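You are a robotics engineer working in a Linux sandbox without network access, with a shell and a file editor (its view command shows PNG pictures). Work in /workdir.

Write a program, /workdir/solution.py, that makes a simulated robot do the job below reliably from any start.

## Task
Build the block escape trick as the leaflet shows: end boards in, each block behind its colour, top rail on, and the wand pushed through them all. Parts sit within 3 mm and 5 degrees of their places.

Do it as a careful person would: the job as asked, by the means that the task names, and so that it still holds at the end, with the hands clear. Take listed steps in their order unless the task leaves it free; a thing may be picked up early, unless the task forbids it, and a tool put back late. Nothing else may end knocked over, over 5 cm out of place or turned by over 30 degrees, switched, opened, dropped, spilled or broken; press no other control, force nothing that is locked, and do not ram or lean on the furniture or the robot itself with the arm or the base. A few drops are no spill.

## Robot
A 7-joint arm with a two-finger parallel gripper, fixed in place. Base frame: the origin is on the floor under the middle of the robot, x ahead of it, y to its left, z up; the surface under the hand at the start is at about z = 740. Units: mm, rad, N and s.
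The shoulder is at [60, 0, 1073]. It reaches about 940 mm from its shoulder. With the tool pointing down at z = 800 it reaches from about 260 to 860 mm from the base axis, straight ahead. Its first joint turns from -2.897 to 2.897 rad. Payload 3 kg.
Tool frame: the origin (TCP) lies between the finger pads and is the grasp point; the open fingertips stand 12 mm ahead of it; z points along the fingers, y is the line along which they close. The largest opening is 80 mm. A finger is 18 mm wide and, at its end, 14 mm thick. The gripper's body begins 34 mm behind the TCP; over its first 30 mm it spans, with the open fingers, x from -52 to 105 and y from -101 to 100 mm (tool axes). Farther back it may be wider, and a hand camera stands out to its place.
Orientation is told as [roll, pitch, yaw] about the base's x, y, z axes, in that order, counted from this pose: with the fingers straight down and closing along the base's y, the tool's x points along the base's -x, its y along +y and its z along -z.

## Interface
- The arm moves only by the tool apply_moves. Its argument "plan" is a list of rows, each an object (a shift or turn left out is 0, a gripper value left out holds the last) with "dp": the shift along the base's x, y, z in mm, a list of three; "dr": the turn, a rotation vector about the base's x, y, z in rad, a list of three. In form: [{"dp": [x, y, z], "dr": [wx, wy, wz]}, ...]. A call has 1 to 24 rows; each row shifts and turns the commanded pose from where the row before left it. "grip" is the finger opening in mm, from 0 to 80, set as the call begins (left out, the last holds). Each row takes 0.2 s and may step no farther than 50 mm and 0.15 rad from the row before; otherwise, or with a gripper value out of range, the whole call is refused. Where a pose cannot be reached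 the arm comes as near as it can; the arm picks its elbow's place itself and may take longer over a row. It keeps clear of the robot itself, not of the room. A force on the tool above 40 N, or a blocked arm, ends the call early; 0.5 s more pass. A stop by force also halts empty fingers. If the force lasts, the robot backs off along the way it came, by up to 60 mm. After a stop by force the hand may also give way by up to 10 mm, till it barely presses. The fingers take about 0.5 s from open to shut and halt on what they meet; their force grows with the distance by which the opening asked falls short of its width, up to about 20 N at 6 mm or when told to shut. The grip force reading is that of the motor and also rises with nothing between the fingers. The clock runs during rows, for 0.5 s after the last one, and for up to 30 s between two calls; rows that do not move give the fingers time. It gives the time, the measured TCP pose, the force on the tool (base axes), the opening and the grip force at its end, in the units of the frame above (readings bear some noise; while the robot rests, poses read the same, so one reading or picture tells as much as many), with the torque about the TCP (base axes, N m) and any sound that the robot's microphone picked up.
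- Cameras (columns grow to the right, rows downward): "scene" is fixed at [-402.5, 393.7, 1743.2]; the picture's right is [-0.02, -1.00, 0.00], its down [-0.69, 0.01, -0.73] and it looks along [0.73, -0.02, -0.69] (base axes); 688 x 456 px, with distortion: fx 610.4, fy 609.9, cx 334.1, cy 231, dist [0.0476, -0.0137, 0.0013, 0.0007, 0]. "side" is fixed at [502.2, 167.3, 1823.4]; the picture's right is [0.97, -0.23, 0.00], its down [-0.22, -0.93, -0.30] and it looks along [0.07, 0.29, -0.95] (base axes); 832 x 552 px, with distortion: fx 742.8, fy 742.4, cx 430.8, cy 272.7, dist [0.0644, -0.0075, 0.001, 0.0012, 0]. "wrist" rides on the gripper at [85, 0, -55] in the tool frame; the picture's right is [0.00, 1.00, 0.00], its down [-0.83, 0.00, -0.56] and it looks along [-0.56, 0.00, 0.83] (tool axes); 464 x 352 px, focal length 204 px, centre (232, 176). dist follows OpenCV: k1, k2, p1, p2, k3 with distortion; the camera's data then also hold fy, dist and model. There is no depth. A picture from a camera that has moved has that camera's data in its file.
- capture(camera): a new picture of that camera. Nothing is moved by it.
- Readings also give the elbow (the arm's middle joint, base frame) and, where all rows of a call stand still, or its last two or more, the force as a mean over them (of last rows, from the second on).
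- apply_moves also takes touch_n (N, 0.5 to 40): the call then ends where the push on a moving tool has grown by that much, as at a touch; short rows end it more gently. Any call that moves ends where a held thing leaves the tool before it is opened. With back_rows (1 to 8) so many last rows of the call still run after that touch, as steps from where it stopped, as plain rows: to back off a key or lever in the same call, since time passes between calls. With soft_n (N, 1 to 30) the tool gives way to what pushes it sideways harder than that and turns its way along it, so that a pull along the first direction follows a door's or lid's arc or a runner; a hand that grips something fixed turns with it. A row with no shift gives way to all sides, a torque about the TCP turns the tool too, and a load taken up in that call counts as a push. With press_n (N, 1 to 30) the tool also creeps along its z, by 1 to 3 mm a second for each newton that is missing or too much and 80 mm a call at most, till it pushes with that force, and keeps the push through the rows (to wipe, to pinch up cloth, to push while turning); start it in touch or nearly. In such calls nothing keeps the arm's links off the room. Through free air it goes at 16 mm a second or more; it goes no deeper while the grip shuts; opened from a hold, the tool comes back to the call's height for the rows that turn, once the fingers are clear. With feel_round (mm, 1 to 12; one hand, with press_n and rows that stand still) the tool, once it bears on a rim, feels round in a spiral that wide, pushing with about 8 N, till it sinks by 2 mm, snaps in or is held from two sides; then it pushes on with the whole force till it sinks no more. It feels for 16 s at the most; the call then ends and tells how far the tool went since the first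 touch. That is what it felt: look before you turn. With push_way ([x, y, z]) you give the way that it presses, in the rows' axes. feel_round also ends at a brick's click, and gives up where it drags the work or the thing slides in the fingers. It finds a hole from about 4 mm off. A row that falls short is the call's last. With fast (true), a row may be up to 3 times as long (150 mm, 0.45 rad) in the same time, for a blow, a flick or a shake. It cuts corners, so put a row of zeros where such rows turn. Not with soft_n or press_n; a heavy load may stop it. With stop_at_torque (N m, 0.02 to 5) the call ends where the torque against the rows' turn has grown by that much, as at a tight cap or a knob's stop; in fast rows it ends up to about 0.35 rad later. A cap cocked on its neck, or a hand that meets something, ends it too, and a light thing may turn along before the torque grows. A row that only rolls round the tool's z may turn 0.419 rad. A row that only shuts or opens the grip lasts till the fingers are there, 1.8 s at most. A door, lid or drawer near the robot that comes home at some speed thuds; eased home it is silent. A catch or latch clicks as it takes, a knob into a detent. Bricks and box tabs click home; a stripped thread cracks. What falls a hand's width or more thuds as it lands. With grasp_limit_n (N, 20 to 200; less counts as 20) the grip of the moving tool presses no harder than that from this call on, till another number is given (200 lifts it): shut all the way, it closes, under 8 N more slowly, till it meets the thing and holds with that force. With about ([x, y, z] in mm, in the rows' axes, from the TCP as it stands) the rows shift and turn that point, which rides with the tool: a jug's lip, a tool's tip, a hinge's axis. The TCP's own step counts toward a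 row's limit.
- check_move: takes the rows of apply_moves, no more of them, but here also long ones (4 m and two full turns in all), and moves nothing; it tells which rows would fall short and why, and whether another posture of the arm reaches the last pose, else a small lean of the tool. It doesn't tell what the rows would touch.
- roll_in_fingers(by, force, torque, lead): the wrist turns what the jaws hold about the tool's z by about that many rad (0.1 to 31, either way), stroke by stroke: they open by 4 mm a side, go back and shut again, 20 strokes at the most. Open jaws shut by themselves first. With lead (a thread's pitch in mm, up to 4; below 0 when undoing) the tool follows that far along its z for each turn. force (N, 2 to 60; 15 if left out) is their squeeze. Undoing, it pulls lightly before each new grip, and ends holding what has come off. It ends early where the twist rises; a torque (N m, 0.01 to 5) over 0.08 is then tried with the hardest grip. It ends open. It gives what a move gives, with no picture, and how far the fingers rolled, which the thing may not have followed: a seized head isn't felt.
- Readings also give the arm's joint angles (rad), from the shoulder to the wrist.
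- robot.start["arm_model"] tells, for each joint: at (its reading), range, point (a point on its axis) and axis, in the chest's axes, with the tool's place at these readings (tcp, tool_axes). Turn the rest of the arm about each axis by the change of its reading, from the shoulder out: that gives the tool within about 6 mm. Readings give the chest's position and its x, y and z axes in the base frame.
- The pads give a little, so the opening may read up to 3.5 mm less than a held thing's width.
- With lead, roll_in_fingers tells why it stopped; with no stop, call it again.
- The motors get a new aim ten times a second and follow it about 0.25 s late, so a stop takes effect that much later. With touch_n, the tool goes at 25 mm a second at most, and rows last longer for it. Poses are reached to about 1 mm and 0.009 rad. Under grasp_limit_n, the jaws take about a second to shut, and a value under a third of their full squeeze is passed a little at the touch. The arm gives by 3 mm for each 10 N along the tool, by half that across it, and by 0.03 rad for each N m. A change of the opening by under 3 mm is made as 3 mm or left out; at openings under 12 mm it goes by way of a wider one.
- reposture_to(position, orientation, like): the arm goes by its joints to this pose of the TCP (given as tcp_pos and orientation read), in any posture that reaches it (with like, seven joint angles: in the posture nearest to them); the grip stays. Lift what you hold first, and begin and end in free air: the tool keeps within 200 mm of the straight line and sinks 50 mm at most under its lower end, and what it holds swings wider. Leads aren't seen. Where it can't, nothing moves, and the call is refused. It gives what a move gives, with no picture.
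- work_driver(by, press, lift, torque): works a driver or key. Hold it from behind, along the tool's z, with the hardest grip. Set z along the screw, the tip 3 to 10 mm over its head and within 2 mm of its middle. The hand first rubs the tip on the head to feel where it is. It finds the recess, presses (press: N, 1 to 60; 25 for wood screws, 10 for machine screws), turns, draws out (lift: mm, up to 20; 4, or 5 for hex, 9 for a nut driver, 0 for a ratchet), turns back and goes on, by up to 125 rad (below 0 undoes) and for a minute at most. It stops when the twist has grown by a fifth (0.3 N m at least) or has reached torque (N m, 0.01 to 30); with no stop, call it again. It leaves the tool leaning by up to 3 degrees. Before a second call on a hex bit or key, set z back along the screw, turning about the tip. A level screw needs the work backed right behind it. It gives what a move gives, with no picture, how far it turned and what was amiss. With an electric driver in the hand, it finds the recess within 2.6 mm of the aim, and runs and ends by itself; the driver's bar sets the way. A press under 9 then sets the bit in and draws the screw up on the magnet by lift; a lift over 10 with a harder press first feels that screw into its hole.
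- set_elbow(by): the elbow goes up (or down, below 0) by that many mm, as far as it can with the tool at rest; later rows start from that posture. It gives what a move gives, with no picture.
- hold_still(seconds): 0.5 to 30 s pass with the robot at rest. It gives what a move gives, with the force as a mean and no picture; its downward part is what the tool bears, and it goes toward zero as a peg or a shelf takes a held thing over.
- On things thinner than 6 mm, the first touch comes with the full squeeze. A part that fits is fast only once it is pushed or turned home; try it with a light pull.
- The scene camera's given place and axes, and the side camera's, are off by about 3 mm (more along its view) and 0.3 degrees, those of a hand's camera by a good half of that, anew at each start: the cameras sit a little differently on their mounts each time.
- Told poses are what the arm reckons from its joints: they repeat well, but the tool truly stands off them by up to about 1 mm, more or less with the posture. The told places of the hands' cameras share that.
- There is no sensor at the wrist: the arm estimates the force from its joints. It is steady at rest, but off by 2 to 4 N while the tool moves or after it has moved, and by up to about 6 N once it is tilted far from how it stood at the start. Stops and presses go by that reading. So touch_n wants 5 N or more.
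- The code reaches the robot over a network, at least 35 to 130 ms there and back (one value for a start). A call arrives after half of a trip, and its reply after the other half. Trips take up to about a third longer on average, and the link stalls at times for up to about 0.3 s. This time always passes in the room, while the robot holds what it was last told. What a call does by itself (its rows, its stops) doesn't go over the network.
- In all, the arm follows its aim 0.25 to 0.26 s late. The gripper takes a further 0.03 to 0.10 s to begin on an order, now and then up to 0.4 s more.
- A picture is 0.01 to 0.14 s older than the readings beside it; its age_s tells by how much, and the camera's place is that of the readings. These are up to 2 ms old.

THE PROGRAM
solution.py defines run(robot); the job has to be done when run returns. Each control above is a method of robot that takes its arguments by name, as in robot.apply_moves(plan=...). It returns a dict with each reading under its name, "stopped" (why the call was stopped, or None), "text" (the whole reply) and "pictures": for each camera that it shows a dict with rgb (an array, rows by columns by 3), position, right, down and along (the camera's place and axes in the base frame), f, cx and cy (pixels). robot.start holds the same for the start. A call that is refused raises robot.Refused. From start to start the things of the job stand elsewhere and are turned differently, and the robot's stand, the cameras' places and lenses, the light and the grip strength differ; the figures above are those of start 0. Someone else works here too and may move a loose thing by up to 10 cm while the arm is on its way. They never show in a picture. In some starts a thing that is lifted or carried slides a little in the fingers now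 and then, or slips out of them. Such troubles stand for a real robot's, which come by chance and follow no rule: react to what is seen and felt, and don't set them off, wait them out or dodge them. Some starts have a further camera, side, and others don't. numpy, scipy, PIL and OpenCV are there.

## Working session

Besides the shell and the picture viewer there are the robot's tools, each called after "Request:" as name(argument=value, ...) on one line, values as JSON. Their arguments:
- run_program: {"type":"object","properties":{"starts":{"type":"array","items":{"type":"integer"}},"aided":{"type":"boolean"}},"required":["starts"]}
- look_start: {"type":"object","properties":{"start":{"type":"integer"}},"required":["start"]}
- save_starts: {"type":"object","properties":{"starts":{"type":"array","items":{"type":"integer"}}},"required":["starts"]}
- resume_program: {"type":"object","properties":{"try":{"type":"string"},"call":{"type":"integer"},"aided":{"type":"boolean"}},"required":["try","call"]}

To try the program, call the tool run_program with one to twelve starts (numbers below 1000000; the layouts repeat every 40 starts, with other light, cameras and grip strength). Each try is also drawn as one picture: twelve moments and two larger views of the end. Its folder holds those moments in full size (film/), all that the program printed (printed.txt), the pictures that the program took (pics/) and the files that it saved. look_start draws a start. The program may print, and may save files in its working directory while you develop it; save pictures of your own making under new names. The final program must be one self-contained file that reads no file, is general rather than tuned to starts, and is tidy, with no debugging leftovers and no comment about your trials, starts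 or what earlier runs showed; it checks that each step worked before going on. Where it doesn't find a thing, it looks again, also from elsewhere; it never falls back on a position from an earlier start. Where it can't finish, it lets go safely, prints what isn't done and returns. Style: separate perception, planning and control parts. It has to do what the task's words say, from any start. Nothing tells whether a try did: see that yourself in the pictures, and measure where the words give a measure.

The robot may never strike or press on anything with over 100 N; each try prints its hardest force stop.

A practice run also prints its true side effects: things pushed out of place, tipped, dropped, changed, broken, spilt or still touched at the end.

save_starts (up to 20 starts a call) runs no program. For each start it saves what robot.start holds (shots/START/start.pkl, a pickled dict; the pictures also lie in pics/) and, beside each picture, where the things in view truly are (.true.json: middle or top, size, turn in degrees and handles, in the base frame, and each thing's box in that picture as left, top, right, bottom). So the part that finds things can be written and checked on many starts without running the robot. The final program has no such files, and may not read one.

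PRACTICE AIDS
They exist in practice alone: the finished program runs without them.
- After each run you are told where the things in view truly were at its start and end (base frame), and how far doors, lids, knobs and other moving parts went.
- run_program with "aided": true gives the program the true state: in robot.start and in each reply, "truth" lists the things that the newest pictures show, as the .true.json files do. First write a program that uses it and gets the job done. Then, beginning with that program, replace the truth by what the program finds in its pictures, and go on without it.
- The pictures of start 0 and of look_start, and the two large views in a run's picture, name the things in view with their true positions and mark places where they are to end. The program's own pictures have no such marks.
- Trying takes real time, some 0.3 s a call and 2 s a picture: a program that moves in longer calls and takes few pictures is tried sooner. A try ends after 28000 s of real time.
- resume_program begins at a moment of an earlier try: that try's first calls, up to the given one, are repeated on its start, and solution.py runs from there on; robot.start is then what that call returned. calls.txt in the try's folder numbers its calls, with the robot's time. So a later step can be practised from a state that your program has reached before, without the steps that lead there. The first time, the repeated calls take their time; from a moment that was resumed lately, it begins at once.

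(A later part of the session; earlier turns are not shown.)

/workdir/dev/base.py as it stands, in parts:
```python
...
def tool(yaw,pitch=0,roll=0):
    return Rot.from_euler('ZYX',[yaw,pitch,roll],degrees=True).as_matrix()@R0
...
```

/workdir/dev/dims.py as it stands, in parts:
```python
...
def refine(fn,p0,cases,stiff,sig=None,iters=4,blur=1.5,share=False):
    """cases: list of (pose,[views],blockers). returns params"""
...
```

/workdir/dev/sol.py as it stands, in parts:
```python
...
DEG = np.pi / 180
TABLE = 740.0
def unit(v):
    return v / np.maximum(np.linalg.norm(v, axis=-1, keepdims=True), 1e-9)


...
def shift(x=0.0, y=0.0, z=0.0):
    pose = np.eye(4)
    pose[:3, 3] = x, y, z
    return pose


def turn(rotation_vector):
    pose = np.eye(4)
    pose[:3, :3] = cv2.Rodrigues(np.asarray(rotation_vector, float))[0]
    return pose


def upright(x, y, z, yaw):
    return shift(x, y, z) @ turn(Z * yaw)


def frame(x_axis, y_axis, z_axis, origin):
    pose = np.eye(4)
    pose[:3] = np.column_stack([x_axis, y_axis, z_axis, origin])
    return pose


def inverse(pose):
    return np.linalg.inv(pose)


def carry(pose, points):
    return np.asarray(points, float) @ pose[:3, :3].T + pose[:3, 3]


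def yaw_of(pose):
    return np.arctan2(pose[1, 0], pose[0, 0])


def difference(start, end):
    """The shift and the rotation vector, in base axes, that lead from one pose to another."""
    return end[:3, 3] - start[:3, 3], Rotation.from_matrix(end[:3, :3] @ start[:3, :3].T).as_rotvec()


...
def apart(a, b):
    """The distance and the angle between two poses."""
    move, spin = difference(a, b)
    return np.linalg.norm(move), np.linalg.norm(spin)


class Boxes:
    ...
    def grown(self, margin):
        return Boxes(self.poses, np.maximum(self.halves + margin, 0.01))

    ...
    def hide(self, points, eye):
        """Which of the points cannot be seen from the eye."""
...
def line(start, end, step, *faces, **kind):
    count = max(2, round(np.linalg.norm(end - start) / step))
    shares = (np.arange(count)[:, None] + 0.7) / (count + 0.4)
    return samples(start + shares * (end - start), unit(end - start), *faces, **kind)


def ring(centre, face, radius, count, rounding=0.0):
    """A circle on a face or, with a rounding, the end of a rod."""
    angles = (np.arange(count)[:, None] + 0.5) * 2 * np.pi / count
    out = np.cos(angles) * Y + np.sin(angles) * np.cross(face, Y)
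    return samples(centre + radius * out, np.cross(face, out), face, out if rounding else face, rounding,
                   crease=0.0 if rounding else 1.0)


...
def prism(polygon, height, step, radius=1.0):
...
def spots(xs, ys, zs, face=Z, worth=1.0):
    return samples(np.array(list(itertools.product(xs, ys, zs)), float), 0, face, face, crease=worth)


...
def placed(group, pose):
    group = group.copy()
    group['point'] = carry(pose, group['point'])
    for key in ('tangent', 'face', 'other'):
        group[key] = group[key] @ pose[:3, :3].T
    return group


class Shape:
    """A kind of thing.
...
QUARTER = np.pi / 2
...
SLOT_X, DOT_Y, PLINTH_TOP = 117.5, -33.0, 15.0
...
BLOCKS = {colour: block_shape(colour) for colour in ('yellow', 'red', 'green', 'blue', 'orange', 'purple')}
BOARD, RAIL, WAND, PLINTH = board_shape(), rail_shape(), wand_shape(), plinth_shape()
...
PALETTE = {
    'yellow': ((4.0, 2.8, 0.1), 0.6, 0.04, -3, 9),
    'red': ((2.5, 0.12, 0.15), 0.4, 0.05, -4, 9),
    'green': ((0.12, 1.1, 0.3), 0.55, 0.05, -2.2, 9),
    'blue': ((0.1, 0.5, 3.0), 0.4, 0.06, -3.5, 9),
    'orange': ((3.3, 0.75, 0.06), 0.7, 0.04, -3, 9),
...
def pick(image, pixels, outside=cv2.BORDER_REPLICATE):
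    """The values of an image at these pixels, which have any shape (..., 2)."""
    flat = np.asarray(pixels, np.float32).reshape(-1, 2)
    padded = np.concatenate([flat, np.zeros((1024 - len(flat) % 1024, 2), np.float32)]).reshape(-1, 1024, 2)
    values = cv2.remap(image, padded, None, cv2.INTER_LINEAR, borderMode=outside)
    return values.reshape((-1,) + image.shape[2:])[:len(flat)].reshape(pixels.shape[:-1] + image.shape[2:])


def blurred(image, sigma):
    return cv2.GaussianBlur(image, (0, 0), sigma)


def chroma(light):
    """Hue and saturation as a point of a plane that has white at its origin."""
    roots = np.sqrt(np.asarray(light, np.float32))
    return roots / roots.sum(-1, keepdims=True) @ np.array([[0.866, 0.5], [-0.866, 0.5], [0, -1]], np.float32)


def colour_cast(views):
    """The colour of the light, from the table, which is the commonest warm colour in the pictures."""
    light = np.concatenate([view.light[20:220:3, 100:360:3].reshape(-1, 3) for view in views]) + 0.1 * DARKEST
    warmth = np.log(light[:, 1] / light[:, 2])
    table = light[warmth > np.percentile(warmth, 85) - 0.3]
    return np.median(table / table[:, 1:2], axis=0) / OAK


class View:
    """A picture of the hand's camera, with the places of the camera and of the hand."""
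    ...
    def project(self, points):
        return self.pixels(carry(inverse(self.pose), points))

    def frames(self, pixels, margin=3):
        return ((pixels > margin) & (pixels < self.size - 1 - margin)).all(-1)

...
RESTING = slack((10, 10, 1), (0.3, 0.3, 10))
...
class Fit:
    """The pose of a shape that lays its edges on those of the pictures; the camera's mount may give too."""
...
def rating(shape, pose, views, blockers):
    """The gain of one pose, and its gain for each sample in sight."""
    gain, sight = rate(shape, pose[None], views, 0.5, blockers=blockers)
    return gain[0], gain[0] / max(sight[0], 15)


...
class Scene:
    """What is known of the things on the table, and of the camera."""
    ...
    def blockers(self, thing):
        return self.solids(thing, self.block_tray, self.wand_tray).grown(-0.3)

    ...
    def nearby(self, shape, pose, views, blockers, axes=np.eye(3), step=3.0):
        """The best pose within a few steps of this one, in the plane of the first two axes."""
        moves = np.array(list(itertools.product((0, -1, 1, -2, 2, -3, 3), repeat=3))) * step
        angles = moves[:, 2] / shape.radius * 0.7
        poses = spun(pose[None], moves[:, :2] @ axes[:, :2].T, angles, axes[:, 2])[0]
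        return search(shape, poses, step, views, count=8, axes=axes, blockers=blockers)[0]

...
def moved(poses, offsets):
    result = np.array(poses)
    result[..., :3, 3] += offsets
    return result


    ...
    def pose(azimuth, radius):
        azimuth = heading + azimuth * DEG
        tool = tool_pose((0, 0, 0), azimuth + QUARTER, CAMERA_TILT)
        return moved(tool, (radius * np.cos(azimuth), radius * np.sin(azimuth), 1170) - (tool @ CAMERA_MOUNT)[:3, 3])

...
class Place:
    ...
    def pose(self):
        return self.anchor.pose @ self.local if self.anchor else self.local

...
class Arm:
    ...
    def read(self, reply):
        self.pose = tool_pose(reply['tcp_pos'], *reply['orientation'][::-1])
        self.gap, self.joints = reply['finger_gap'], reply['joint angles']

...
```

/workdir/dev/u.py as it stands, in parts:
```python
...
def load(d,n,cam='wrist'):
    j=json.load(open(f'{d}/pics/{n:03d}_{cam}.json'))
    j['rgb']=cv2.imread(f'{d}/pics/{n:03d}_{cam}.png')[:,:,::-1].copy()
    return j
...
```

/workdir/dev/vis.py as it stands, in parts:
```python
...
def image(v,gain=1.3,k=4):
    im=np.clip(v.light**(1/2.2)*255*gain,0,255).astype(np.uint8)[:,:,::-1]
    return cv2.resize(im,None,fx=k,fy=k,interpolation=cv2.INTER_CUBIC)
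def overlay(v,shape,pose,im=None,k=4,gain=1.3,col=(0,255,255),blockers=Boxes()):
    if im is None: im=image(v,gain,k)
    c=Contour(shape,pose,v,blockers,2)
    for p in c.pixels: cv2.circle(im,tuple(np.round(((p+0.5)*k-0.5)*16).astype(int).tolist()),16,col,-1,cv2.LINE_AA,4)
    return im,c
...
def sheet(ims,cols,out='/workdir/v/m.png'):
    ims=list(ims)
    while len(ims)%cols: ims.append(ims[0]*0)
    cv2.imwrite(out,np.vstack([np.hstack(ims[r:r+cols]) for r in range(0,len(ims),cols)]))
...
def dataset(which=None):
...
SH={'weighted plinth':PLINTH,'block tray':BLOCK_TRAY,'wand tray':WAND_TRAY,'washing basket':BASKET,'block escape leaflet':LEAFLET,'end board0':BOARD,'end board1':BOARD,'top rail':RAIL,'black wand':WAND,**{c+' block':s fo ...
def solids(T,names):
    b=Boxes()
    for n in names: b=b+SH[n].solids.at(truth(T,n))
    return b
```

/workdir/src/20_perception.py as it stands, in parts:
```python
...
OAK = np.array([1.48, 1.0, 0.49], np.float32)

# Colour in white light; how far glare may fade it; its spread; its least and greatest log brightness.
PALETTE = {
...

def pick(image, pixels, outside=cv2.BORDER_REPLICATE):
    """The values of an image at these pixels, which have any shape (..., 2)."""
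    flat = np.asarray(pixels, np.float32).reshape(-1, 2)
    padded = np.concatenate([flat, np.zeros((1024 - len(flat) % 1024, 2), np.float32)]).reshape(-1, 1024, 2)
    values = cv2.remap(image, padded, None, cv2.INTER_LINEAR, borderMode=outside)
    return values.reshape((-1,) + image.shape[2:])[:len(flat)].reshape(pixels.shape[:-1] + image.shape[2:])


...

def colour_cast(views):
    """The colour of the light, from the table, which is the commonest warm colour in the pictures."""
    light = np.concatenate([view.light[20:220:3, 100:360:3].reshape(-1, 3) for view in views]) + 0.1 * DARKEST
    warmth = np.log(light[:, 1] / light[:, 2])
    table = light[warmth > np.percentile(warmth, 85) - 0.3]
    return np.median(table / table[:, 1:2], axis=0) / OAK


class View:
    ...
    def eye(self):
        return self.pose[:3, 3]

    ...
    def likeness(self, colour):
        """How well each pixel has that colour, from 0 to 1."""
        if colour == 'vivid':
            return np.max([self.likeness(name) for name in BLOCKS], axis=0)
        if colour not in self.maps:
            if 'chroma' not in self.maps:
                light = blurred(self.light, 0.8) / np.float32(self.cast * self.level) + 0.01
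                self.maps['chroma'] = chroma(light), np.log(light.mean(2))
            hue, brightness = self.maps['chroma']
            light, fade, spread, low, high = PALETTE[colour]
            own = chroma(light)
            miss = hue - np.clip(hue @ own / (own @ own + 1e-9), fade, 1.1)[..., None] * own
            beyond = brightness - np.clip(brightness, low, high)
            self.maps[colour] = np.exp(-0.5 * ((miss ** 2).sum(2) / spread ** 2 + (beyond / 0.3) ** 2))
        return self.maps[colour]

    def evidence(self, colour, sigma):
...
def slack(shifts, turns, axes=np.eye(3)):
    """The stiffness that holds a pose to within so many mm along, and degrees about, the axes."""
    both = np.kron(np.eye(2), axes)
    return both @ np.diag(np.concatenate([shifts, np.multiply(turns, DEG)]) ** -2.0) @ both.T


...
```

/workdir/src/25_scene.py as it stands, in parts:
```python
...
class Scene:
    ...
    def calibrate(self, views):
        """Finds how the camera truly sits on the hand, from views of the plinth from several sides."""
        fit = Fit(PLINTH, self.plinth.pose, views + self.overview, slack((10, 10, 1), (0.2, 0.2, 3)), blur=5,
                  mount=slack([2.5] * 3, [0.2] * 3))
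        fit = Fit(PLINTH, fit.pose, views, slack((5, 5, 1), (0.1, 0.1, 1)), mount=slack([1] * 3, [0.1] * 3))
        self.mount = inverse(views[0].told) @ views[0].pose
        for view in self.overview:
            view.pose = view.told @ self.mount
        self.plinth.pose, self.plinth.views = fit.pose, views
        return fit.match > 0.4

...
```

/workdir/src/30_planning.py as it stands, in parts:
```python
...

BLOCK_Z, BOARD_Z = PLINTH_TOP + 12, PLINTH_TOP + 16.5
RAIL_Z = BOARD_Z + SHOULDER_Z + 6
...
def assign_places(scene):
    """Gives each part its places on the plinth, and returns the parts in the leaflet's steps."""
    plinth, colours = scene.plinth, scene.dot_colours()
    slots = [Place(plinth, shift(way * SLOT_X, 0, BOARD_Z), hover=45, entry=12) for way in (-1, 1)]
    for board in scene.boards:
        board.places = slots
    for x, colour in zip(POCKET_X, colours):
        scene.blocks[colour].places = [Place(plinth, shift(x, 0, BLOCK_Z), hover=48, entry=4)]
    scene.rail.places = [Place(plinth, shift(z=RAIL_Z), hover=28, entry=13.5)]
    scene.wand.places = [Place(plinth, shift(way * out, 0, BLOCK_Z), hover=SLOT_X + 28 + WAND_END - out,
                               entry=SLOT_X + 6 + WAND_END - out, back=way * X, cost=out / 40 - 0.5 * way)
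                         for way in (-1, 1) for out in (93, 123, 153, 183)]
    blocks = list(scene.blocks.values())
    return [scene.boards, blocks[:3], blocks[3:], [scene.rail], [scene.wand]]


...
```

```bash
cd /workdir && head -90 runs/010_start5/printed.txt | cut -c1-230
```

```text
[12s c9 p4] locate plinth True [541.2  55.6 751.1] q373/0.46 err [ 2.2  1.6 -3.9] -0.0
[12s c9 p4] locate block tray True [641.7 378.4 737. ] q142/0.43 
[12s c9 p4] locate wand tray True [ 726.5 -166.3  737.9] q125/0.41 
[12s c9 p4] locate basket True [649.  633.4 740.8] q38/0.60 err [ -1.    3.4 -41.2] 0.1
[12s c9 p4] locate leaflet True [801.8 131.7 741.1] q63/0.65 
[39s c18 p8] calibrate True [ 2.1 -3.2 -0.2] [-0.1  0.  -0. ] err [ 0.6 -0.3 -2.4] -0.2
[39s c18 p8] locate top rail True [ 746.  -168.2  759.3] q208/0.59 err [ 1.  -1.2 -2.7] -0.2
[39s c18 p8] locate wand True [ 696.1 -168.9  759. ] q189/0.42 err [ 1.1 -0.9 -3. ] -0.2
[48s c22 p10] locate yellow block True [641.9 441.9 759.8] q130/0.57 err [ 0.9 -0.1 -2.2] 0.5
[48s c22 p10] locate red block True [571.8 313.  759.1] q111/0.48 err [ 0.8 -0.  -2.9] 0.8
[48s c22 p10] locate green block True [630.3 366.4 759.7] q99/0.42 err [ 1.3  0.4 -2.3] 0.2
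[48s c22 p10] locate blue block True [575.  379.1 759.3] q109/0.53 err [ 1.   0.1 -2.7] 0.2
[48s c22 p10] locate orange block True [635.8 309.9 759.5] q113/0.48 err [ 0.8 -0.1 -2.5] -0.2
[48s c22 p10] locate purple block True [578.1 445.  759.7] q115/0.54 err [ 1.1 -0.  -2.3] 0.0
[48s c22 p10] locate end board True [707.6 412.7 772.2] q64/0.34 err [ 0.6 -0.3 -1.8] 0.4
[48s c22 p10] locate end board True [703.9 332.8 771.5] q52/0.25 err [ 0.9 -0.2 -2.5] 0.1
[58s c24 p11]   track end board True [-0.  -0.  -0.4] [-0.  -0.3 -0.2] q40/0.38 err [ 0.6 -0.3 -2.1] 0.2 
[62s c27 p11] SEIZE end board w44 gap58 at [-0.  0.  6.] r768 tw55 p0 ro-0 read 43.5 off [-0.4  0.  -0.6] [0.  0.2 0. ]
[68s c31 p12]   held end board True [ 0.3  0.2 -0.1] [ 0.2 -0.2 -0. ] q33/0.40 err [ 0.8 -0.5 -3.3] -0.2
[68s c31 p12]   plinth True [-0.2  0.3  0.1] [ 0. -0. -0.] err [ 0.3 -0.5 -2.2] -0.2
[73s c34 p12]    STOP stopped in row 4: the force on the tool changed by as much as was asked; the commanded pose now lies on the row's line, as far along as the tool got [] [537.7, 171.4, 790.1] [0.2, 1.4, 2.1] 43.5 [0.258, 0.428
[73s c34 p12] INSERT r508 tw71 p0 ro-0  mouth [ 0.1  0.5 -0.8] [-0.2  0.1 -0. ] -> [ 0.1  0.5 -0.8] [-0.2  0.1 -0. ] n0 end [ 0.3  0.2 -1. ] [ 0.2  0.1 -0.1] touch [0.2, 1.4, 2.1]
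[76s c37 p13]   plinth True [ 0.1 -0.2  0.4] [-0. -0.  0.] err [ 0.5 -0.5 -1.8] -0.2
[76s c37 p13]   track end board True [-0.5  0.5 -0.1] [-0.   0.  -0.9] q18/0.21 err [ 0.4 -0.5 -1.2] -1.1 SEAT [-0.5  0.5 -0.1] [-0.   0.  -0.9]
[80s c39 p14]   track end board True [-0.1  0.  -0.1] [-0.1 -0.2 -0.3] q38/0.49 err [ 0.9 -0.2 -2.5] -0.1 
[84s c42 p14] SEIZE end board w12 gap26 at [0. 0. 9.] r724 tw150 p0 ro-0 read 11.8 off [-1.   0.   0.3] [ 0. -0.  0.]
[91s c46 p15]   held end board True [-0.3 -1.   2. ] [ 0.9  0.  -0.2] q16/0.32 err [ 1.9 -0.9 -1.3] -0.2
[91s c46 p15]   plinth True [ 0.1 -0.3 -0.6] [ 0.  0. -0.] err [ 0.8 -0.3 -2.4] -0.2
[96s c50 p15]    STOP stopped in row 4: the force on the tool changed by as much as was asked; the commanded pose now lies on the row's line, as far along as the tool got [] [539.6, -64.4, 792.3] [0.2, 1.5, -0.3] 11.8 [-0.41, 0.39
[96s c50 p15] INSERT r483 tw189 p1 ro-0  mouth [-0.9  0.6  0.1] [ 0.2 -0.1 -0. ] -> [-0.3  0.5  0.1] [ 0.2 -0.1 -0. ] n1 end [-0.8 -0.3  1.7] [ 0.1 -0.2  0. ] touch [0.2, 1.5, -0.3]
[99s c53 p16]   plinth True [ 0.1 -0.3 -0.2] [ 0. -0. -0.] err [ 1.1 -0.3 -2.7] -0.3
[99s c53 p16]   track end board True [-0.1  0.4 -0.1] [-0.  -0.  -0.8] q21/0.32 err [ 1.2  0.1 -2.5] -1.1 SEAT [-0.1  0.4 -0.1] [-0.  -0.  -0.8]
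[105s c55 p17]   track yellow block True [ 0.2 -0.  -0.4] [-0.1 -0.   0. ] q49/0.46 err [ 1.1 -0.1 -2.6] 0.5 
[110s c58 p17] SEIZE yellow block w32 gap46 at [0. 0. 6.] r731 tw57 p0 ro-0 read 31.7 off [-0.7  0.  -0. ] [0. 0. 0.]
[116s c62 p18]   held yellow block True [-0.3 -0.7  0.2] [-0.3  0.1 -0.1] q42/0.50 err [ 0.7 -0.6 -3.2] 0.6
[116s c62 p18]   plinth True [0.1 0.9 0.1] [0. 0. 0.] err [ 0.2 -0.2 -2.5] -0.2
[121s c65 p18]    STOP stopped in row 2: the force on the tool changed by as much as was asked; the commanded pose now lies on the row's line, as far along as the tool got [] [540.7, 35.9, 784.1] [-1.0, 2.0, 0.1] 31.7 [0.206, 0.40
[121s c65 p18] INSERT r482 tw-3 p-0 ro-0  mouth [0.6 0.3 0.2] [-0.1  0.4  0.2] -> [0.6 0.3 0.2] [-0.1  0.4  0.2] n0 end [ 0.4  0.2 -1.3] [ 0.4 -0.1 -0.1] touch [-1.0, 2.0, 0.1]
[124s c68 p19]   plinth True [-0.1  0.1  0.1] [-0.  0. -0.] err [ 0.1 -0.3 -2.4] -0.3
[124s c68 p19]   track yellow block True [ 0.7  0.5 -0.9] [-0.  -0.  -0.4] q53/0.55 err [-0.1 -0.6 -2.2] -0.7 SEAT [ 0.7  0.5 -0.9] [-0.  -0.  -0.4]
[128s c70 p20]   track red block True [-0.1 -0.1 -0.4] [ 0.1  0.2 -0.1] q53/0.43 err [ 0.9 -0.2 -3.4] 0.7 
[132s c72 p20]    STOP stopped in row 6: the force on the tool changed by as much as was asked; the commanded pose now lies on the row's line, as far along as the tool got [] [572.6, 313.5, 765.6] [-1.4, 0.8, 1.2] 45.4 [0.372, 0.6
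[134s c73 p20] SEIZE red block w32 gap46 at [-0.  0.  6.] r601 tw62 p0 ro-0 read 31.4 off [-0.6  0.  -1.2] [ 0.  -0.1  0. ]
[140s c77 p21]   held red block True [-0.4  0.2  0.1] [ 0.4  0.3 -0. ] q31/0.33 err [ 0.9 -0.7 -2.4] -0.2
[140s c77 p21]   plinth True [-0.6 -0.7  0.1] [-0.  0. -0.] err [ 0.9 -0.8 -2.3] -0.3
[145s c80 p21]    STOP stopped in row 2: the force on the tool changed by as much as was asked; the commanded pose now lies on the row's line, as far along as the tool got [] [540.5, 0.1, 785.8] [0.4, 0.9, 1.6] 31.7 [-0.115, 0.394
[145s c80 p21] INSERT r481 tw91 p-0 ro-0  mouth [0.2 0.3 0.1] [ 0.  -0.2 -0.2] -> [0.2 0.3 0.1] [ 0.  -0.2 -0.2] n0 end [-0.   0.2 -1. ] [-0.  -0.2  0.2] touch [0.4, 0.9, 1.6]
[148s c83 p22]   plinth True [0.  0.2 0.2] [-0. -0.  0.] err [ 0.6 -0.8 -2.1] -0.3
[148s c83 p22]   track red block True [-0.5  1.  -0.7] [0.  0.1 1.7] q50/0.45 err [ 0.3 -1.3 -1.9] 1.4 SEAT [-0.5  1.  -0.7] [0.  0.1 1.7]
[152s c85 p23]   track green block True [-0.4 -0.4 -0.9] [ 0.1  0.  -0.2] q31/0.26 err [-0.1  0.4 -3.2] 0.1 
[157s c88 p23] SEIZE green block w32 gap46 at [-0.  0.  6.] r678 tw109 p0 ro0 read 31.7 off [-0.3  0.   0.5] [0.  0.3 0. ]
[163s c92 p24]   held green block False [0. 0. 0.] [ 0. -0. -0.] q-1/-0.01 err [ 0.5  0.4 -3.6] -0.5
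[163s c92 p24]   plinth True [ 0.3 -0.1 -0.3] [ 0.  0. -0.] err [ 0.7 -0.5 -2.4] -0.3
[168s c95 p24]    STOP stopped in row 2: the force on the tool changed by as much as was asked; the commanded pose now lies on the row's line, as far along as the tool got [] [540.7, -35.8, 783.3] [0.2, 2.4, 0.6] 31.7 [-0.185, 0.4
[168s c95 p24] INSERT r482 tw95 p0 ro0  mouth [0.2 0.2 0.8] [-0.1  0.1  0.1] -> [0.2 0.2 0.8] [-0.1  0.1  0.1] n0 end [ 0.5  0.2 -1.8] [ 0.1  0.1 -0.1] touch [0.2, 2.4, 0.6]
[171s c98 p25]   plinth True [-0.1  0.1 -0.2] [ 0. -0.  0.] err [ 0.7 -0.6 -2.6] -0.2
[171s c98 p25]   track green block True [-1.   1.1 -0.7] [0.  0.  0.5] q14/0.34 err [-0.2 -1.6 -2.4] 0.2 SEAT [-1.   1.1 -0.7] [0.  0.  0.5]
[176s c100 p26]   track blue block True [ 0.3 -0.4 -0.6] [ 0.  -0.  -0.6] q68/0.56 err [ 0.2 -0.3 -3.3] -1.3 
[181s c103 p26] SEIZE blue block w32 gap46 at [-0.  0.  6.] r638 tw141 p0 ro0 read 31.7 off [-0.2  0.   0.1] [ 0. -0.  0.]
[187s c107 p27]   held blue block True [ 1.  -0.5  1.2] [0.1 0.1 0. ] q41/0.43 err [ 0.7 -0.6 -2.5] -0.1
[187s c107 p27]   plinth True [-0.   0.4  0.2] [ 0. -0. -0.] err [ 0.3 -0.6 -2.4] -0.3
[192s c111 p27]    STOP stopped in row 2: the force on the tool changed by as much as was asked; the commanded pose now lies on the row's line, as far along as the tool got [] [538.0, 144.5, 784.6] [0.4, 1.1, -1.2] 31.7 [0.094, 0.
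[192s c111 p27] INSERT r500 tw74 p0 ro0  mouth [0.5 0.5 0.4] [ 0.1 -0.2 -0.1] -> [0.2 0.4 0.9] [-0.1  0.1  0.1] n1 end [-0.1  0.6  0.2] [ 0.1  0.1 -0.1] touch [0.4, 1.1, -1.2]
[195s c114 p28]   plinth True [ 0.1 -0.2 -0.1] [-0.  0. -0.] err [ 0.5 -0.6 -2.5] -0.3
[195s c114 p28]   track blue block True [-0.4  0.6 -1. ] [ 0.   0.1 -0.1] q48/0.44 err [ 0.8 -1.1 -2.5] -0.4 SEAT [-0.4  0.6 -1. ] [ 0.   0.1 -0.1]
[200s c116 p29]   track orange block True [ 0.5 -0.2 -0.8] [ 0.1 -0.1 -0.5] q64/0.53 err [ 0.3 -0.2 -3.2] -1.6 
[205s c119 p29] SEIZE orange block w32 gap46 at [-0.  0.  6.] r654 tw148 p0 ro-0 read 31.7 off [ 0.1  0.  -1.8] [0. 0. 0.]
[208s c121 p29]    STOP stopped in row 3: the held thing left the tool; the commanded pose is now the measured one [] [636.3, 309.2, 812.3] [0.8, 0.5, 1.9] 0.0 [0.084, 0.737, 0.443, 1.782, -0.45, 0.717, -2.309]
[208s c121 p29] SETBACK in move : the arm was stopped on its way
[209s c122 p29] HUNT orange block
[217s c126 p31] locate orange block True [637.2 309.7 759.6] q88/0.32 err [ 1.2 -0.3 -2.4] 0.4
[220s c128 p32]   track orange block True [0.  0.2 0.1] [-0.   0.1 -0.1] q68/0.56 err [ 1.2 -0.5 -2.3] 0.3 
[226s c131 p32] SEIZE orange block w32 gap46 at [-0.  0.  6.] r654 tw148 p0 ro0 read 31.4 off [-0.9  0.  -0.1] [0.  0.2 0. ]
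[232s c135 p33]   held orange block False [0. 0. 0.] [-0.  0.  0.] q15/0.16 err [ 1.5 -0.1 -2.5] -0.2
[232s c135 p33]   plinth True [-0.1  0.2 -0. ] [-0.  -0.  -0.1] err [ 0.2 -0.7 -2.5] -0.4
[238s c139 p33]    STOP stopped in row 2: the force on the tool changed by as much as was asked; the commanded pose now lies on the row's line, as far along as the tool got [] [539.2, 108.1, 784.5] [-0.6, 1.1, 2.9] 31.4 [-0.019, 0
[238s c139 p33] INSERT r491 tw78 p0 ro0  mouth [-0.1  1.1  0.3] [-0.1  0.  -0.1] -> [ 0.6 -0.   0.6] [-0.1  0.1  0. ] n1 end [-0.1 -0.5 -1.1] [ 0.1  0.1 -0. ] touch [-0.6, 1.1, 2.9]
[240s c142 p34]   plinth True [ 0.4 -0.6  0.1] [-0.  0.  0.] err [ 0.8 -0.2 -2.4] -0.4
[240s c142 p34]   track orange block False [0. 0. 0.] [ 0. -0.  0.] q15/0.14 err [ 1.2 -0.2 -1.4] -0.4 SEAT [-0.  0.  0.] [-0. -0. -0.]
[240s c142 p34] SETBACK in check : the orange block is not to be seen in its place
[240s c142 p34] HUNT orange block
[246s c146 p36] locate orange block True [538.8 107.1 778.9] q56/0.27 err [ 0.8 -0.9 -2.1] -0.6
[249s c148 p37]   track orange block False [-0.  0. -0.] [-0. -0.  0.] q15/0.14 err [ 0.8 -0.9 -2.1] -0.6 
[249s c148 p37] SETBACK in approach : the orange block is not where it was
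[249s c148 p37] HUNT orange block
[255s c152 p39] locate orange block True [539.5 106.6 779.3] q56/0.27 err [ 1.5 -1.4 -1.7] -0.4
[257s c154 p40]   track orange block False [ 0. -0.  0.] [-0. -0. -0.] q19/0.17 err [ 1.5 -1.4 -1.7] -0.4 
[257s c154 p40] SETBACK in approach : the orange block is not where it was
[257s c154 p40] HUNT orange block
[263s c158 p42] locate orange block True [539.3 107.1 778.8] q56/0.26 err [ 1.3 -0.9 -2.2] -0.5
```

```bash
cd /workdir && cat >> dev/vis.py <<'E'
def runlog(d):
    d=glob.glob(f'/workdir/runs/{d}*')[0] if not d.startswith('/') else d
    return {e['n']:e for e in pickle.load(open(d+'/log.pkl','rb'))['views']}
def lview(e): return View(e['pic'],e['tool'],e['gap'],e['mount'],e['cast'])
def lscene(e):
    sc=Scene(); sc.mount,sc.cast=e['mount'],e['cast']
    for t,(n,p,s) in zip(sc.furniture+sc.parts,e['poses']): t.pose=p
    if e['load']:
        c=[t for t in sc.parts if t.name==e['load'][0]]
        P=e['tool']@inverse(e['load'][1])
        t=c[0] if len(c)==1 else min(c,key=lambda t:[s for n,p,s in e['poses']][(sc.furniture+sc.parts).index(t)]*1e4+apart(t.pose,P)[0])
        t.pose=P; sc.held=t
    return sc
E
cat > dev/pics.py <<'E'
from vis import *
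L=runlog(sys.argv[1]); k=float(sys.argv[2]); cols=int(sys.argv[3]); ims=[]
for n in sys.argv[4:]:
    o=n.endswith('o'); n=int(n.rstrip('o')); e=L[n]; v=lview(e); im=image(v,1.0,k)
    if o:
        sc=lscene(e)
        for t in sc.furniture+sc.parts:
            if t.pose is not None and carry(inverse(v.pose),t.pose[:3,3])[2]>20: overlay(v,t.shape,t.pose,im,k,blockers=sc.blockers(t))
    cv2.putText(im,str(n),(4,18),0,0.6,(255,255,255),2); ims.append(im)
sheet(ims,cols)
E
cd dev && python3 pics.py 010 1.3 3 12 15 18 24 33 34
```

```text
(no output)
```

View /workdir/v/m.png

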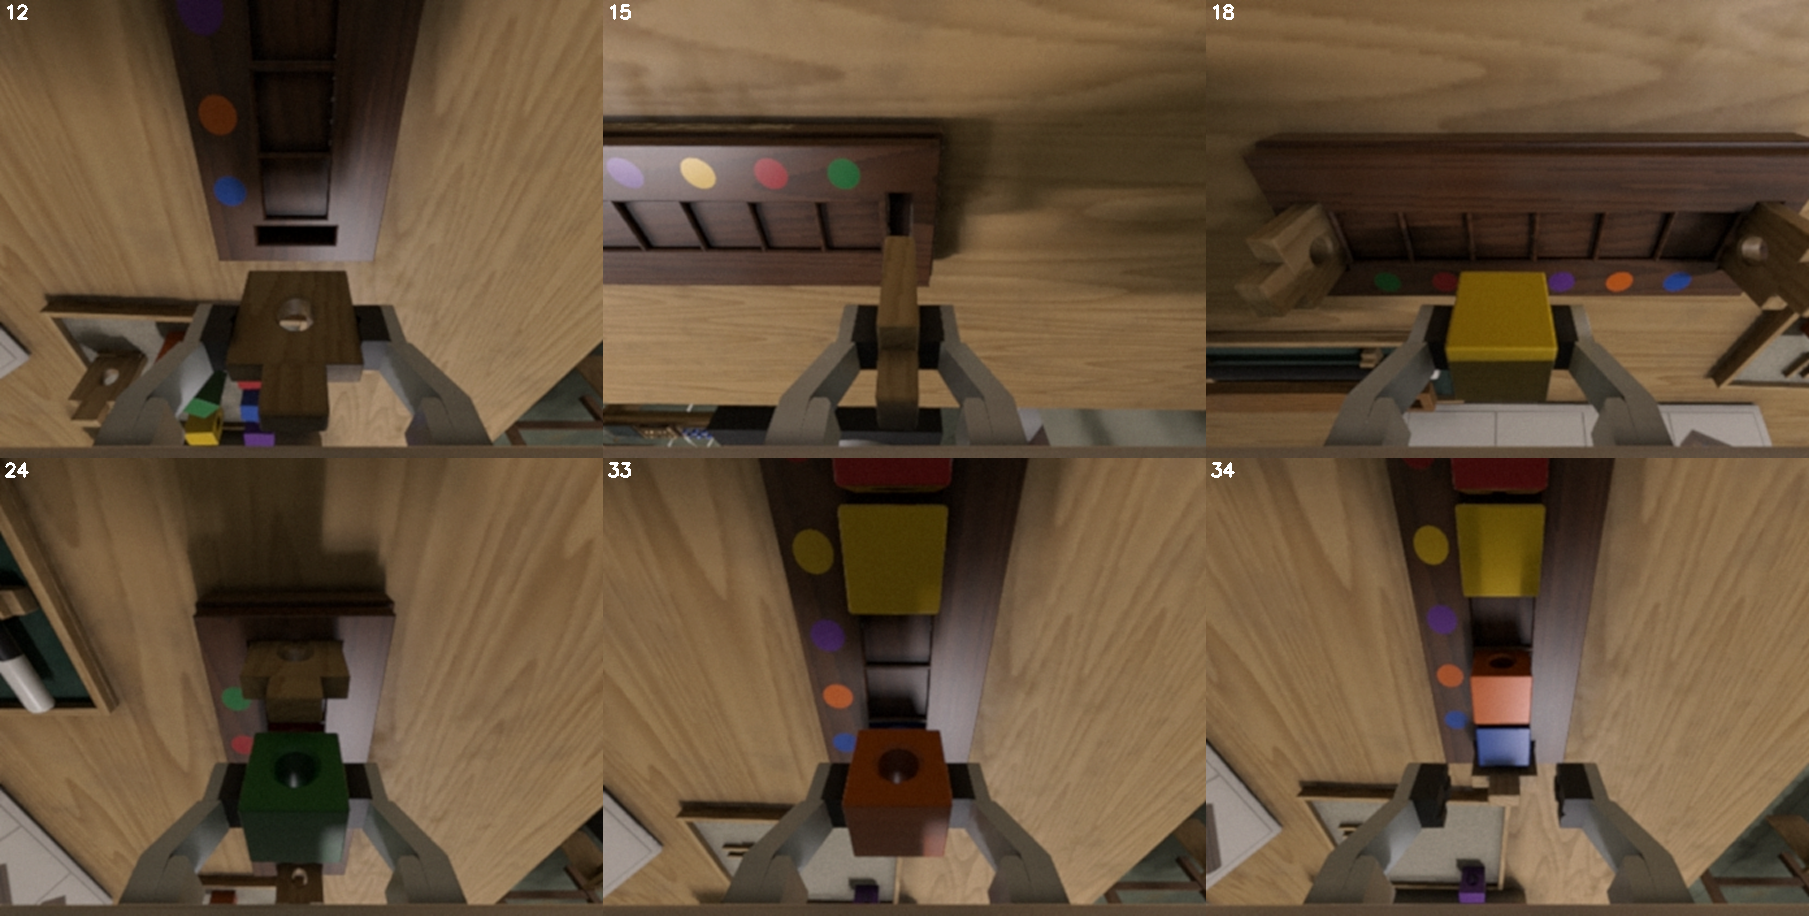

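```bash
cd /workdir/dev && cat > hues.py <<'E'
from vis import *
pts={c:[] for c in list(BLOCKS)+['table']}
def take(v,c,pose,blockers):
    light=blurred(v.light,0.8)/np.float32(v.cast*v.level)+0.01
    g=placed(np.concatenate([placed(spots((-9,0,9),(-9,9),[16]),turn(r*QUARTER)) for r in (0*X,X,2*X,-X,Y,-Y)]),pose)
    ray=unit(v.eye-g['point']); ok=((ray*g['face']).sum(1)>0.35)&v.frames(v.project(g['point']))&(carry(inverse(v.pose),g['point'])[:,2]>20)&~(blockers.grown(2)+v.hand.grown(2)).hide(g['point']+ray*3,v.eye)
    if ok.any() and np.linalg.norm(v.eye-pose[:3,3])<300:
        l=pick(light,v.project(g['point'][ok])); pts[c]+=list(np.c_[chroma(l),np.log(l.mean(1))])
for s,views,T in dataset():
    vs=[v for t,v in views]; cast=colour_cast(vs[:4])
    for v in vs[4:]:
        v.cast=cast
        for c in BLOCKS:
            n=c+' block'; bl=solids(T,[k for k in T if k in SH and k!=n and 'tray' not in k])
            if not v.frames(v.project(T[n][:3,3]),20): continue
            f=Fit(BLOCKS[c],T[n],[v],RESTING,bl,blur=4)
            if f.match>0.45: take(v,c,f.pose,bl)
for d in sys.argv[1:]:
  for dd in glob.glob(f'/workdir/runs/{d}*'):
    for n,e in runlog(dd).items():
        v=lview(e); sc=lscene(e)
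        for c,t in sc.blocks.items():
            if t.pose is not None and n>8: take(v,c,t.pose,sc.blockers(t))
        if n>8:
            l=(blurred(v.light,0.8)/np.float32(v.cast*v.level)+0.01)[20:200:30,20:440:40].reshape(-1,3); pts['table']+=list(np.c_[chroma(l),np.log(l.mean(1))])[::5]
pickle.dump(pts,open('hues.pkl','wb'))
E
python3 hues.py 010 && cat > hueplot.py <<'E'
from vis import *
pts=pickle.load(open('hues.pkl','rb'))
COL={'yellow':(0,190,210),'red':(0,0,255),'green':(0,200,0),'blue':(255,80,0),'orange':(0,130,255),'purple':(200,0,160),'table':(120,120,120)}
im=np.full((900,900,3),255,np.uint8); px=lambda p:tuple(int(x) for x in (350+p[0]*900,480-p[1]*900))
for c,P in pts.items():
    P=np.array(P); print(c,len(P),np.percentile(P[:,2],[0.5,5,50,95]))
    for p in P: cv2.circle(im,px(p),1,COL[c],-1)
for c,v in PALETTE.items():
    l=np.array(v[0]); cv2.putText(im,c,px(chroma(l)),0,0.5,(0,0,0),1); cv2.circle(im,px(chroma(l)),4,(0,0,0),1)
    if c in BLOCKS:
        q=[px(chroma(l/l.max()+g)) for g in (0,.01,.03,.06,.1,.2,.4,.8)]
        for a,b in zip(q,q[1:]): cv2.line(im,a,b,(0,0,0),1); cv2.circle(im,b,2,(0,0,0),-1)
cv2.imwrite('/workdir/v/m.png',im)
E
python3 hueplot.py
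```

```text
yellow 530 [-2.43 -1.97  0.44  1.7 ]
red 344 [-3.75 -3.62 -1.26  0.32]
green 401 [-4.44 -4.27 -0.84  0.08]
blue 540 [-4.   -2.95  0.18  1.18]
orange 427 [-3.35 -2.84 -0.04  0.9 ]
purple 307 [-3.19 -2.58  0.54  1.66]
table 700 [-4.28 -3.14 -0.12  0.73]
```

View /workdir/v/m.png

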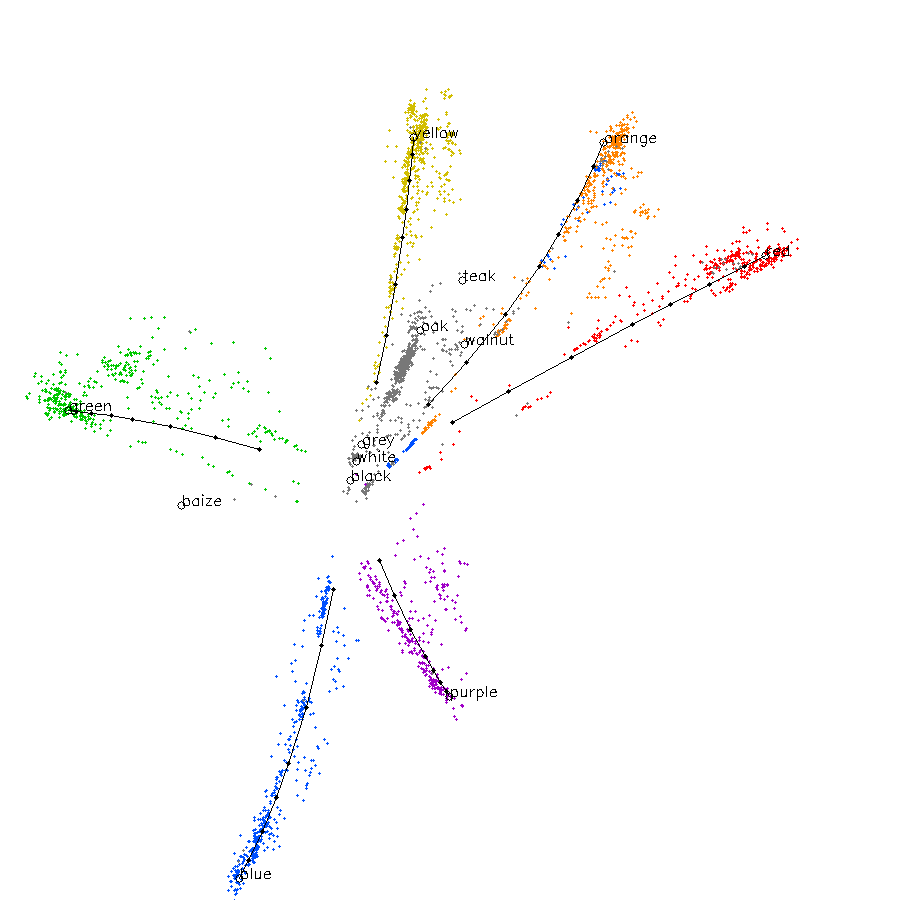

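```bash
cd /workdir && python3 - <<'E'
s=open('src/20_perception.py').read()
a=s.index('# Colour in white light'); b=s.index('def pick(')
s=s[:a]+'''# Colour in white light; how much white glare may add to it; its spread; its least and greatest log brightness.
PALETTE = {
    'yellow': ((1.0, 0.7, 0.025), 0.1, 0.04, -3, 9),
    'red': ((1.0, 0.048, 0.06), 0.3, 0.045, -4, 9),
    'green': ((0.11, 1.0, 0.27), 0.25, 0.045, -4.3, 9),
    'blue': ((0.033, 0.17, 1.0), 0.4, 0.05, -4, 9),
    'orange': ((1.0, 0.23, 0.018), 0.12, 0.035, -3.5, 9),
    'purple': ((0.41, 0.15, 1.0), 0.5, 0.045, -3.5, 9),
    'oak': ((1.0, 0.625, 0.26), 0.25, 0.035, -2.5, 9),
    'teak': ((1.0, 0.49, 0.15), 0.05, 0.03, -2.5, 0.7),
    'walnut': ((1.0, 0.46, 0.26), 2.5, 0.035, -3.5, -0.5),
    'baize': ((0.25, 1.0, 0.67), 1.5, 0.05, -9, -1.4),
    'black': ((1.0, 1.0, 1.0), 0.0, 0.05, -9, -1.3),
    'grey': ((1.0, 0.92, 0.75), 9.0, 0.03, -1.8, 9),
    'white': ((1.0, 0.95, 0.86), 9.0, 0.035, -0.3, 9),
}


'''+s[b:]
s=s.replace('''def colour_cast(views):''','''def hue_chart(colour):
    """How well each cell of the chroma plane suits a colour, with glare on it or warmed by light from the table."""
    light, glare, spread = PALETTE[colour][:3]
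    warmths = np.linspace(0, 0.8, 5) if colour in BLOCKS else [0]
    shades = chroma([(np.array(light) + white) * OAK ** warmth
                     for warmth in warmths for white in glare * np.linspace(0, 1, 16) ** 2])
    cells = np.stack(np.meshgrid(*[np.arange(2 * CHART) / CHART - 1] * 2), -1)
    miss = np.min([((cells - shade) ** 2).sum(2) for shade in shades], axis=0)
    return np.exp(-0.5 * miss / spread ** 2).astype(np.float32)


CHART = 80
CHARTS = {colour: hue_chart(colour) for colour in PALETTE}


def colour_cast(views):''')
a=s.index("            light, fade, spread, low, high = PALETTE[colour]"); b=s.index("        return self.maps[colour]\n")
s=s[:a]+'''            beyond = brightness - np.clip(brightness, *PALETTE[colour][3:])
            self.maps[colour] = pick(CHARTS[colour], (hue + 1) * CHART) * np.exp(-0.5 * (beyond / 0.3) ** 2)
'''+s[b:]
open('src/20_perception.py','w').write(s)
s=open('src/25_scene.py').read()
s=s.replace("""        fit = Fit(PLINTH, self.plinth.pose, views + self.overview, slack((10, 10, 1), (0.2, 0.2, 3)), blur=5,
                  mount=slack([2.5] * 3, [0.2] * 3))
        fit = Fit(PLINTH, fit.pose, views, slack((5, 5, 1), (0.1, 0.1, 1)), mount=slack([1] * 3, [0.1] * 3))
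""","""        pose = self.plinth.pose
        for group, blur, give in ((views + self.overview, 5, 2.5), (views, 2, 1.0)):
            level = upright(*pose[:2, 3], TABLE + PLINTH_TOP, yaw_of(pose))
            fit = Fit(PLINTH, level, group, slack((10, 10, 0.1), (0.05, 0.05, 3)), blur=blur,
                      mount=slack([give] * 3, [0.08 * give] * 3))
            pose = fit.pose
""")
open('src/25_scene.py','w').write(s)
s=open('src/30_planning.py').read()
s=s.replace("BLOCK_Z, BOARD_Z = PLINTH_TOP + 12, PLINTH_TOP + 16.5","BLOCK_Z, BOARD_Z = PLINTH_TOP + 11, PLINTH_TOP + 16.5")
s=s.replace("hover=48, entry=4","hover=48, entry=5")
open('src/30_planning.py','w').write(s)
E
./build.sh dev/hook.py; cat dev/dims.py; cat > dev/t2.py <<'E'
from vis import *
L=runlog('010'); sc=lscene(L[5]); sc.overview=[lview(L[n]) for n in (1,2,3,4)]; vs=[lview(L[n]) for n in (5,6,7,8)]
print(sc.calibrate(vs),sc.plinth.pose[:3,3],yaw_of(sc.plinth.pose)/DEG,difference(np.eye(4),sc.mount)[0],difference(np.eye(4),sc.mount)[1]/DEG)
np.save('m010.npy',sc.mount); print(np.load('mount5b.npy'))
print({t['name']:t.get('size') for t in L[10]['truth']})
E
cd dev; python3 t2.py
```

```text
from vis import *
def refine(fn,p0,cases,stiff,sig=None,iters=4,blur=1.5,share=False):
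    """cases: list of (pose,[views],blockers). returns params"""
    p=dict(p0); keys=list(p)
    for it in range(iters):
        sh=fn(**p); H=np.diag([1/(sig or {}).get(k,2.0)**2 for k in keys]); b=-H@np.array([p[k]-p0[k] for k in keys]); fits=[]
        alt=[fn(**{**p,k:p[k]+0.02}) for k in keys]
        for pose,vs,bl in cases:
            f=Fit(sh,pose,vs,stiff,bl,blur=blur); fits.append(f)
            J=np.concatenate([c.slopes(f.pose[:3,3])[:,:6] for c in f.contours]); K=[]
            for a in alt:
                col=[]
                for c in f.contours:
                    if len(a.edges)!=len(sh.edges): raise Exception('count')
                    c2=Contour(a,c.pose0,c.view,bl,1); d=dict(zip(c2.index,c2.pixels))
                    col.append([ (d[i]-px)@n/0.02 if i in d else 0 for i,px,n in zip(c.index,c.pixels,c.normals)])
                K.append(np.concatenate(col))
            K=np.array(K).T; K[np.abs(K)>20]=0; w=f.weights; A=(J.T*w)@J+stiff; B=(J.T*w)@K
            H+=(K.T*w)@K-B.T@np.linalg.solve(A,B); b+=K.T@(w*f.misses)
        st=np.linalg.solve(H,b)
        for k,s in zip(keys,st): p[k]+=s
    sd=np.sqrt(np.diag(np.linalg.inv(H)))
    print('  '.join('%s=%.2f(%.2f)'%(k,p[k],s) for k,s in zip(keys,sd)))
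    return p,fits
_init=Contour.__init__
def _i(s,shape,pose,*a): s.pose0=pose; _init(s,shape,pose,*a)
Contour.__init__=_i
True [539.62  53.73 755.  ] 90.867261500996 [ 1.97 -1.28 -1.88] [-0.04  0.08 -0.08]
[[ 1.    0.   -0.    2.37]
 [-0.    1.   -0.   -1.12]
 [ 0.    0.    1.   -2.15]
 [ 0.    0.    0.    1.  ]]
{'weighted plinth': [280.0, 100.0, 30.0], 'green block': [32.0, 32.0, 32.0], 'red block': [32.0, 32.0, 32.0], 'yellow block': [32.0, 32.0, 32.0], 'purple block': [32.0, 32.0, 32.0], 'orange block': [32.0, 32.0, 32.0], 'blue block': [32.0, 32.0, 32.0], 'end board': [12.0, 44.0, 57.0], 'top rail': [268.0, 38.0, 12.0], 'black wand': [294.0, 12.0, 12.0], 'block tray': [220.0, 215.0, 13.0], 'red t-shirt': None, 'washing basket': [300.0, 230.0, 85.0], 'block escape leaflet': [420.0, 193.0, 265.0]}
```

```bash
cd /workdir/dev && cat > t3.py <<'E'
from dims import *
L=runlog('010'); M=np.load('m010.npy')
def V(n): e=dict(L[n]); e['mount']=M; return lview(e)
def board(bottom=-28.5,top=28.5,sh=15,hole=-4,ten=10,hw=22,hr=8,th=6,rad=1.0):
    half = [(hw, bottom), (hw, sh), (ten, sh), (ten, top)]
    edges = placed(prism(np.array(half + [(-y, z) for y, z in half[::-1]]), 2*th, 3.9,rad), frame(Y, Z, X, (0, 0, 0)))
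    return Shape(BOARD.solids,[edges] + [ring(way * X * th + Z * hole, way * X, hr, 16) for way in (-1, 1)],{'oak':[spots([0],[0],[0])]},5,0.1)
def sc_(n):
    sc=lscene(L[n]); 
    for t in sc.furniture+sc.parts:
        if t.pose is not None: t.pose=moved(t.pose,2.3*Z)
    return sc
cases=[]
sc=sc_(11)
cases+=[(upright(707.5,412.7,774.5,yaw_of(sc.boards[0].pose)),[V(n) for n in(9,10,11)],sc.blockers(sc.boards[0])),(upright(703.5,332.8,774.5,yaw_of(sc.boards[1].pose)),[V(n) for n in(9,10,11,14)],sc.blockers(sc.boards[1]))]
p0=dict(bottom=-28.5,top=28.5,sh=15,hole=-4,ten=10,hw=22,hr=8,th=6,rad=1.0)
st=slack((5,5,0.05),(0.1,0.1,5))
p,f=refine(board,p0,cases,st)
sc=sc_(12); held=[(sc.held.pose,[V(12)],sc.blockers(sc.held))]
p,f=refine(board,p0,held,slack((1,1,2),(0.3,0.3,0.3)),sig=dict(bottom=0.01,hw=0.01,th=0.01))
sc=sc_(24); 
for b in sc.boards:
    P=b.pose.copy(); P[2,3]=786.5
    p,f=refine(board,p0,[(P,[V(n) for n in (18,19,21,22,24,25,27,28)],sc.blockers(b))],st,sig=dict(bottom=0.01))
# edge match: true and false
rng=np.random.default_rng(0)
for n in (11,12,13,14,15,16,17,18,19,20,21,22,23,24,25,26,27,28,29,32,33,34):
    sc=sc_(n); v=V(n); c=[t for t in sc.parts if t.pose is not None]
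    t=min(c,key=lambda t:np.linalg.norm(t.pose[:3,3]-(v.tool@shift(z=0 if L[n]['load'] else 76))[:3,3]))
    bl=sc.blockers(t); f=Fit(t.shape,t.pose,[v],slack((3,3,2),(1,1,3)),bl,blur=2.5)
    fs=[]
    for k in range(12):
        a=rng.uniform(0,6.28); P=moved(t.pose,np.array([np.cos(a),np.sin(a),0])*rng.uniform(14,60)); P=sc.nearby(t.shape,P,[v],bl)
        if apart(P,f.pose)[0]<8 : continue
        g=Fit(t.shape,P,[v],RESTING,bl,blur=2.5)
        if g.seen>15 and apart(g.pose,f.pose)[0]>5: fs.append((g.match,rating(t.shape,g.pose,[v],bl)[1]))
    print(n,t.name,'seen %.0f match %.2f'%(f.seen,f.match),'q %.2f'%rating(t.shape,f.pose,[v],bl)[1],'false',np.max(fs,0) if fs else '')
E
python3 t3.py
```

```text
bottom=-28.68(0.49)  top=28.44(0.29)  sh=14.42(0.34)  hole=-3.70(0.43)  ten=10.07(0.15)  hw=22.15(0.16)  hr=7.24(0.26)  th=6.02(0.08)  rad=1.75(0.50)
bottom=-28.50(0.01)  top=27.99(0.58)  sh=14.84(0.61)  hole=-3.22(0.56)  ten=10.06(0.16)  hw=22.00(0.01)  hr=7.89(0.26)  th=6.00(0.01)  rad=1.54(0.85)
bottom=-28.50(0.01)  top=28.15(0.29)  sh=14.13(0.49)  hole=-4.70(0.27)  ten=10.01(0.18)  hw=22.05(0.16)  hr=7.24(0.12)  th=5.36(0.31)  rad=0.58(0.78)
bottom=-28.50(0.01)  top=28.47(0.27)  sh=14.53(0.25)  hole=-4.79(0.38)  ten=10.12(0.10)  hw=22.12(0.14)  hr=7.99(0.16)  th=6.12(0.12)  rad=1.85(0.43)
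11 end board seen 84 match 0.57 q 0.38 false [0.31 0.12]
12 end board seen 66 match 0.64 q 0.38 false [ 0.31 -0.01]
13 end board seen 66 match 0.44 q 0.19 false [0.31 0.08]
14 end board seen 60 match 0.67 q 0.47 false [0.35 0.07]
15 end board seen 52 match 0.75 q 0.20 false [0.31 0.07]
16 end board seen 52 match 0.69 q 0.30 false [0.35 0.07]
17 yellow block seen 52 match 0.80 q 0.50 false [0.26 0.12]
18 yellow block seen 52 match 0.61 q 0.44 false [ 0.39 -0.12]
19 yellow block seen 42 match 0.91 q 0.60 false [0.31 0.15]
20 red block seen 68 match 0.62 q 0.46 false [0.26 0.1 ]
21 red block seen 68 match 0.56 q 0.31 false [0.23 0.07]
22 red block seen 58 match 0.60 q 0.44 false [0.6  0.03]
23 green block seen 68 match 0.58 q 0.40 false [0.25 0.  ]
24 green block seen 68 match 0.58 q 0.26 false [0.24 0.02]
25 green block seen 28 match 0.72 q 0.29 false [ 0.43 -0.03]
26 blue block seen 68 match 0.72 q 0.45 false [0.33 0.15]
27 blue block seen 68 match 0.63 q 0.44 false [0.23 0.04]
28 blue block seen 58 match 0.60 q 0.29 false [0.24 0.18]
29 orange block seen 68 match 0.75 q 0.60 false [0.26 0.12]
32 orange block seen 68 match 0.76 q 0.62 false [0.23 0.12]
33 orange block seen 68 match 0.68 q 0.28 false [ 0.23 -0.16]
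34 orange block seen 60 match 0.62 q 0.24 false [ 0.49 -0.04]
```

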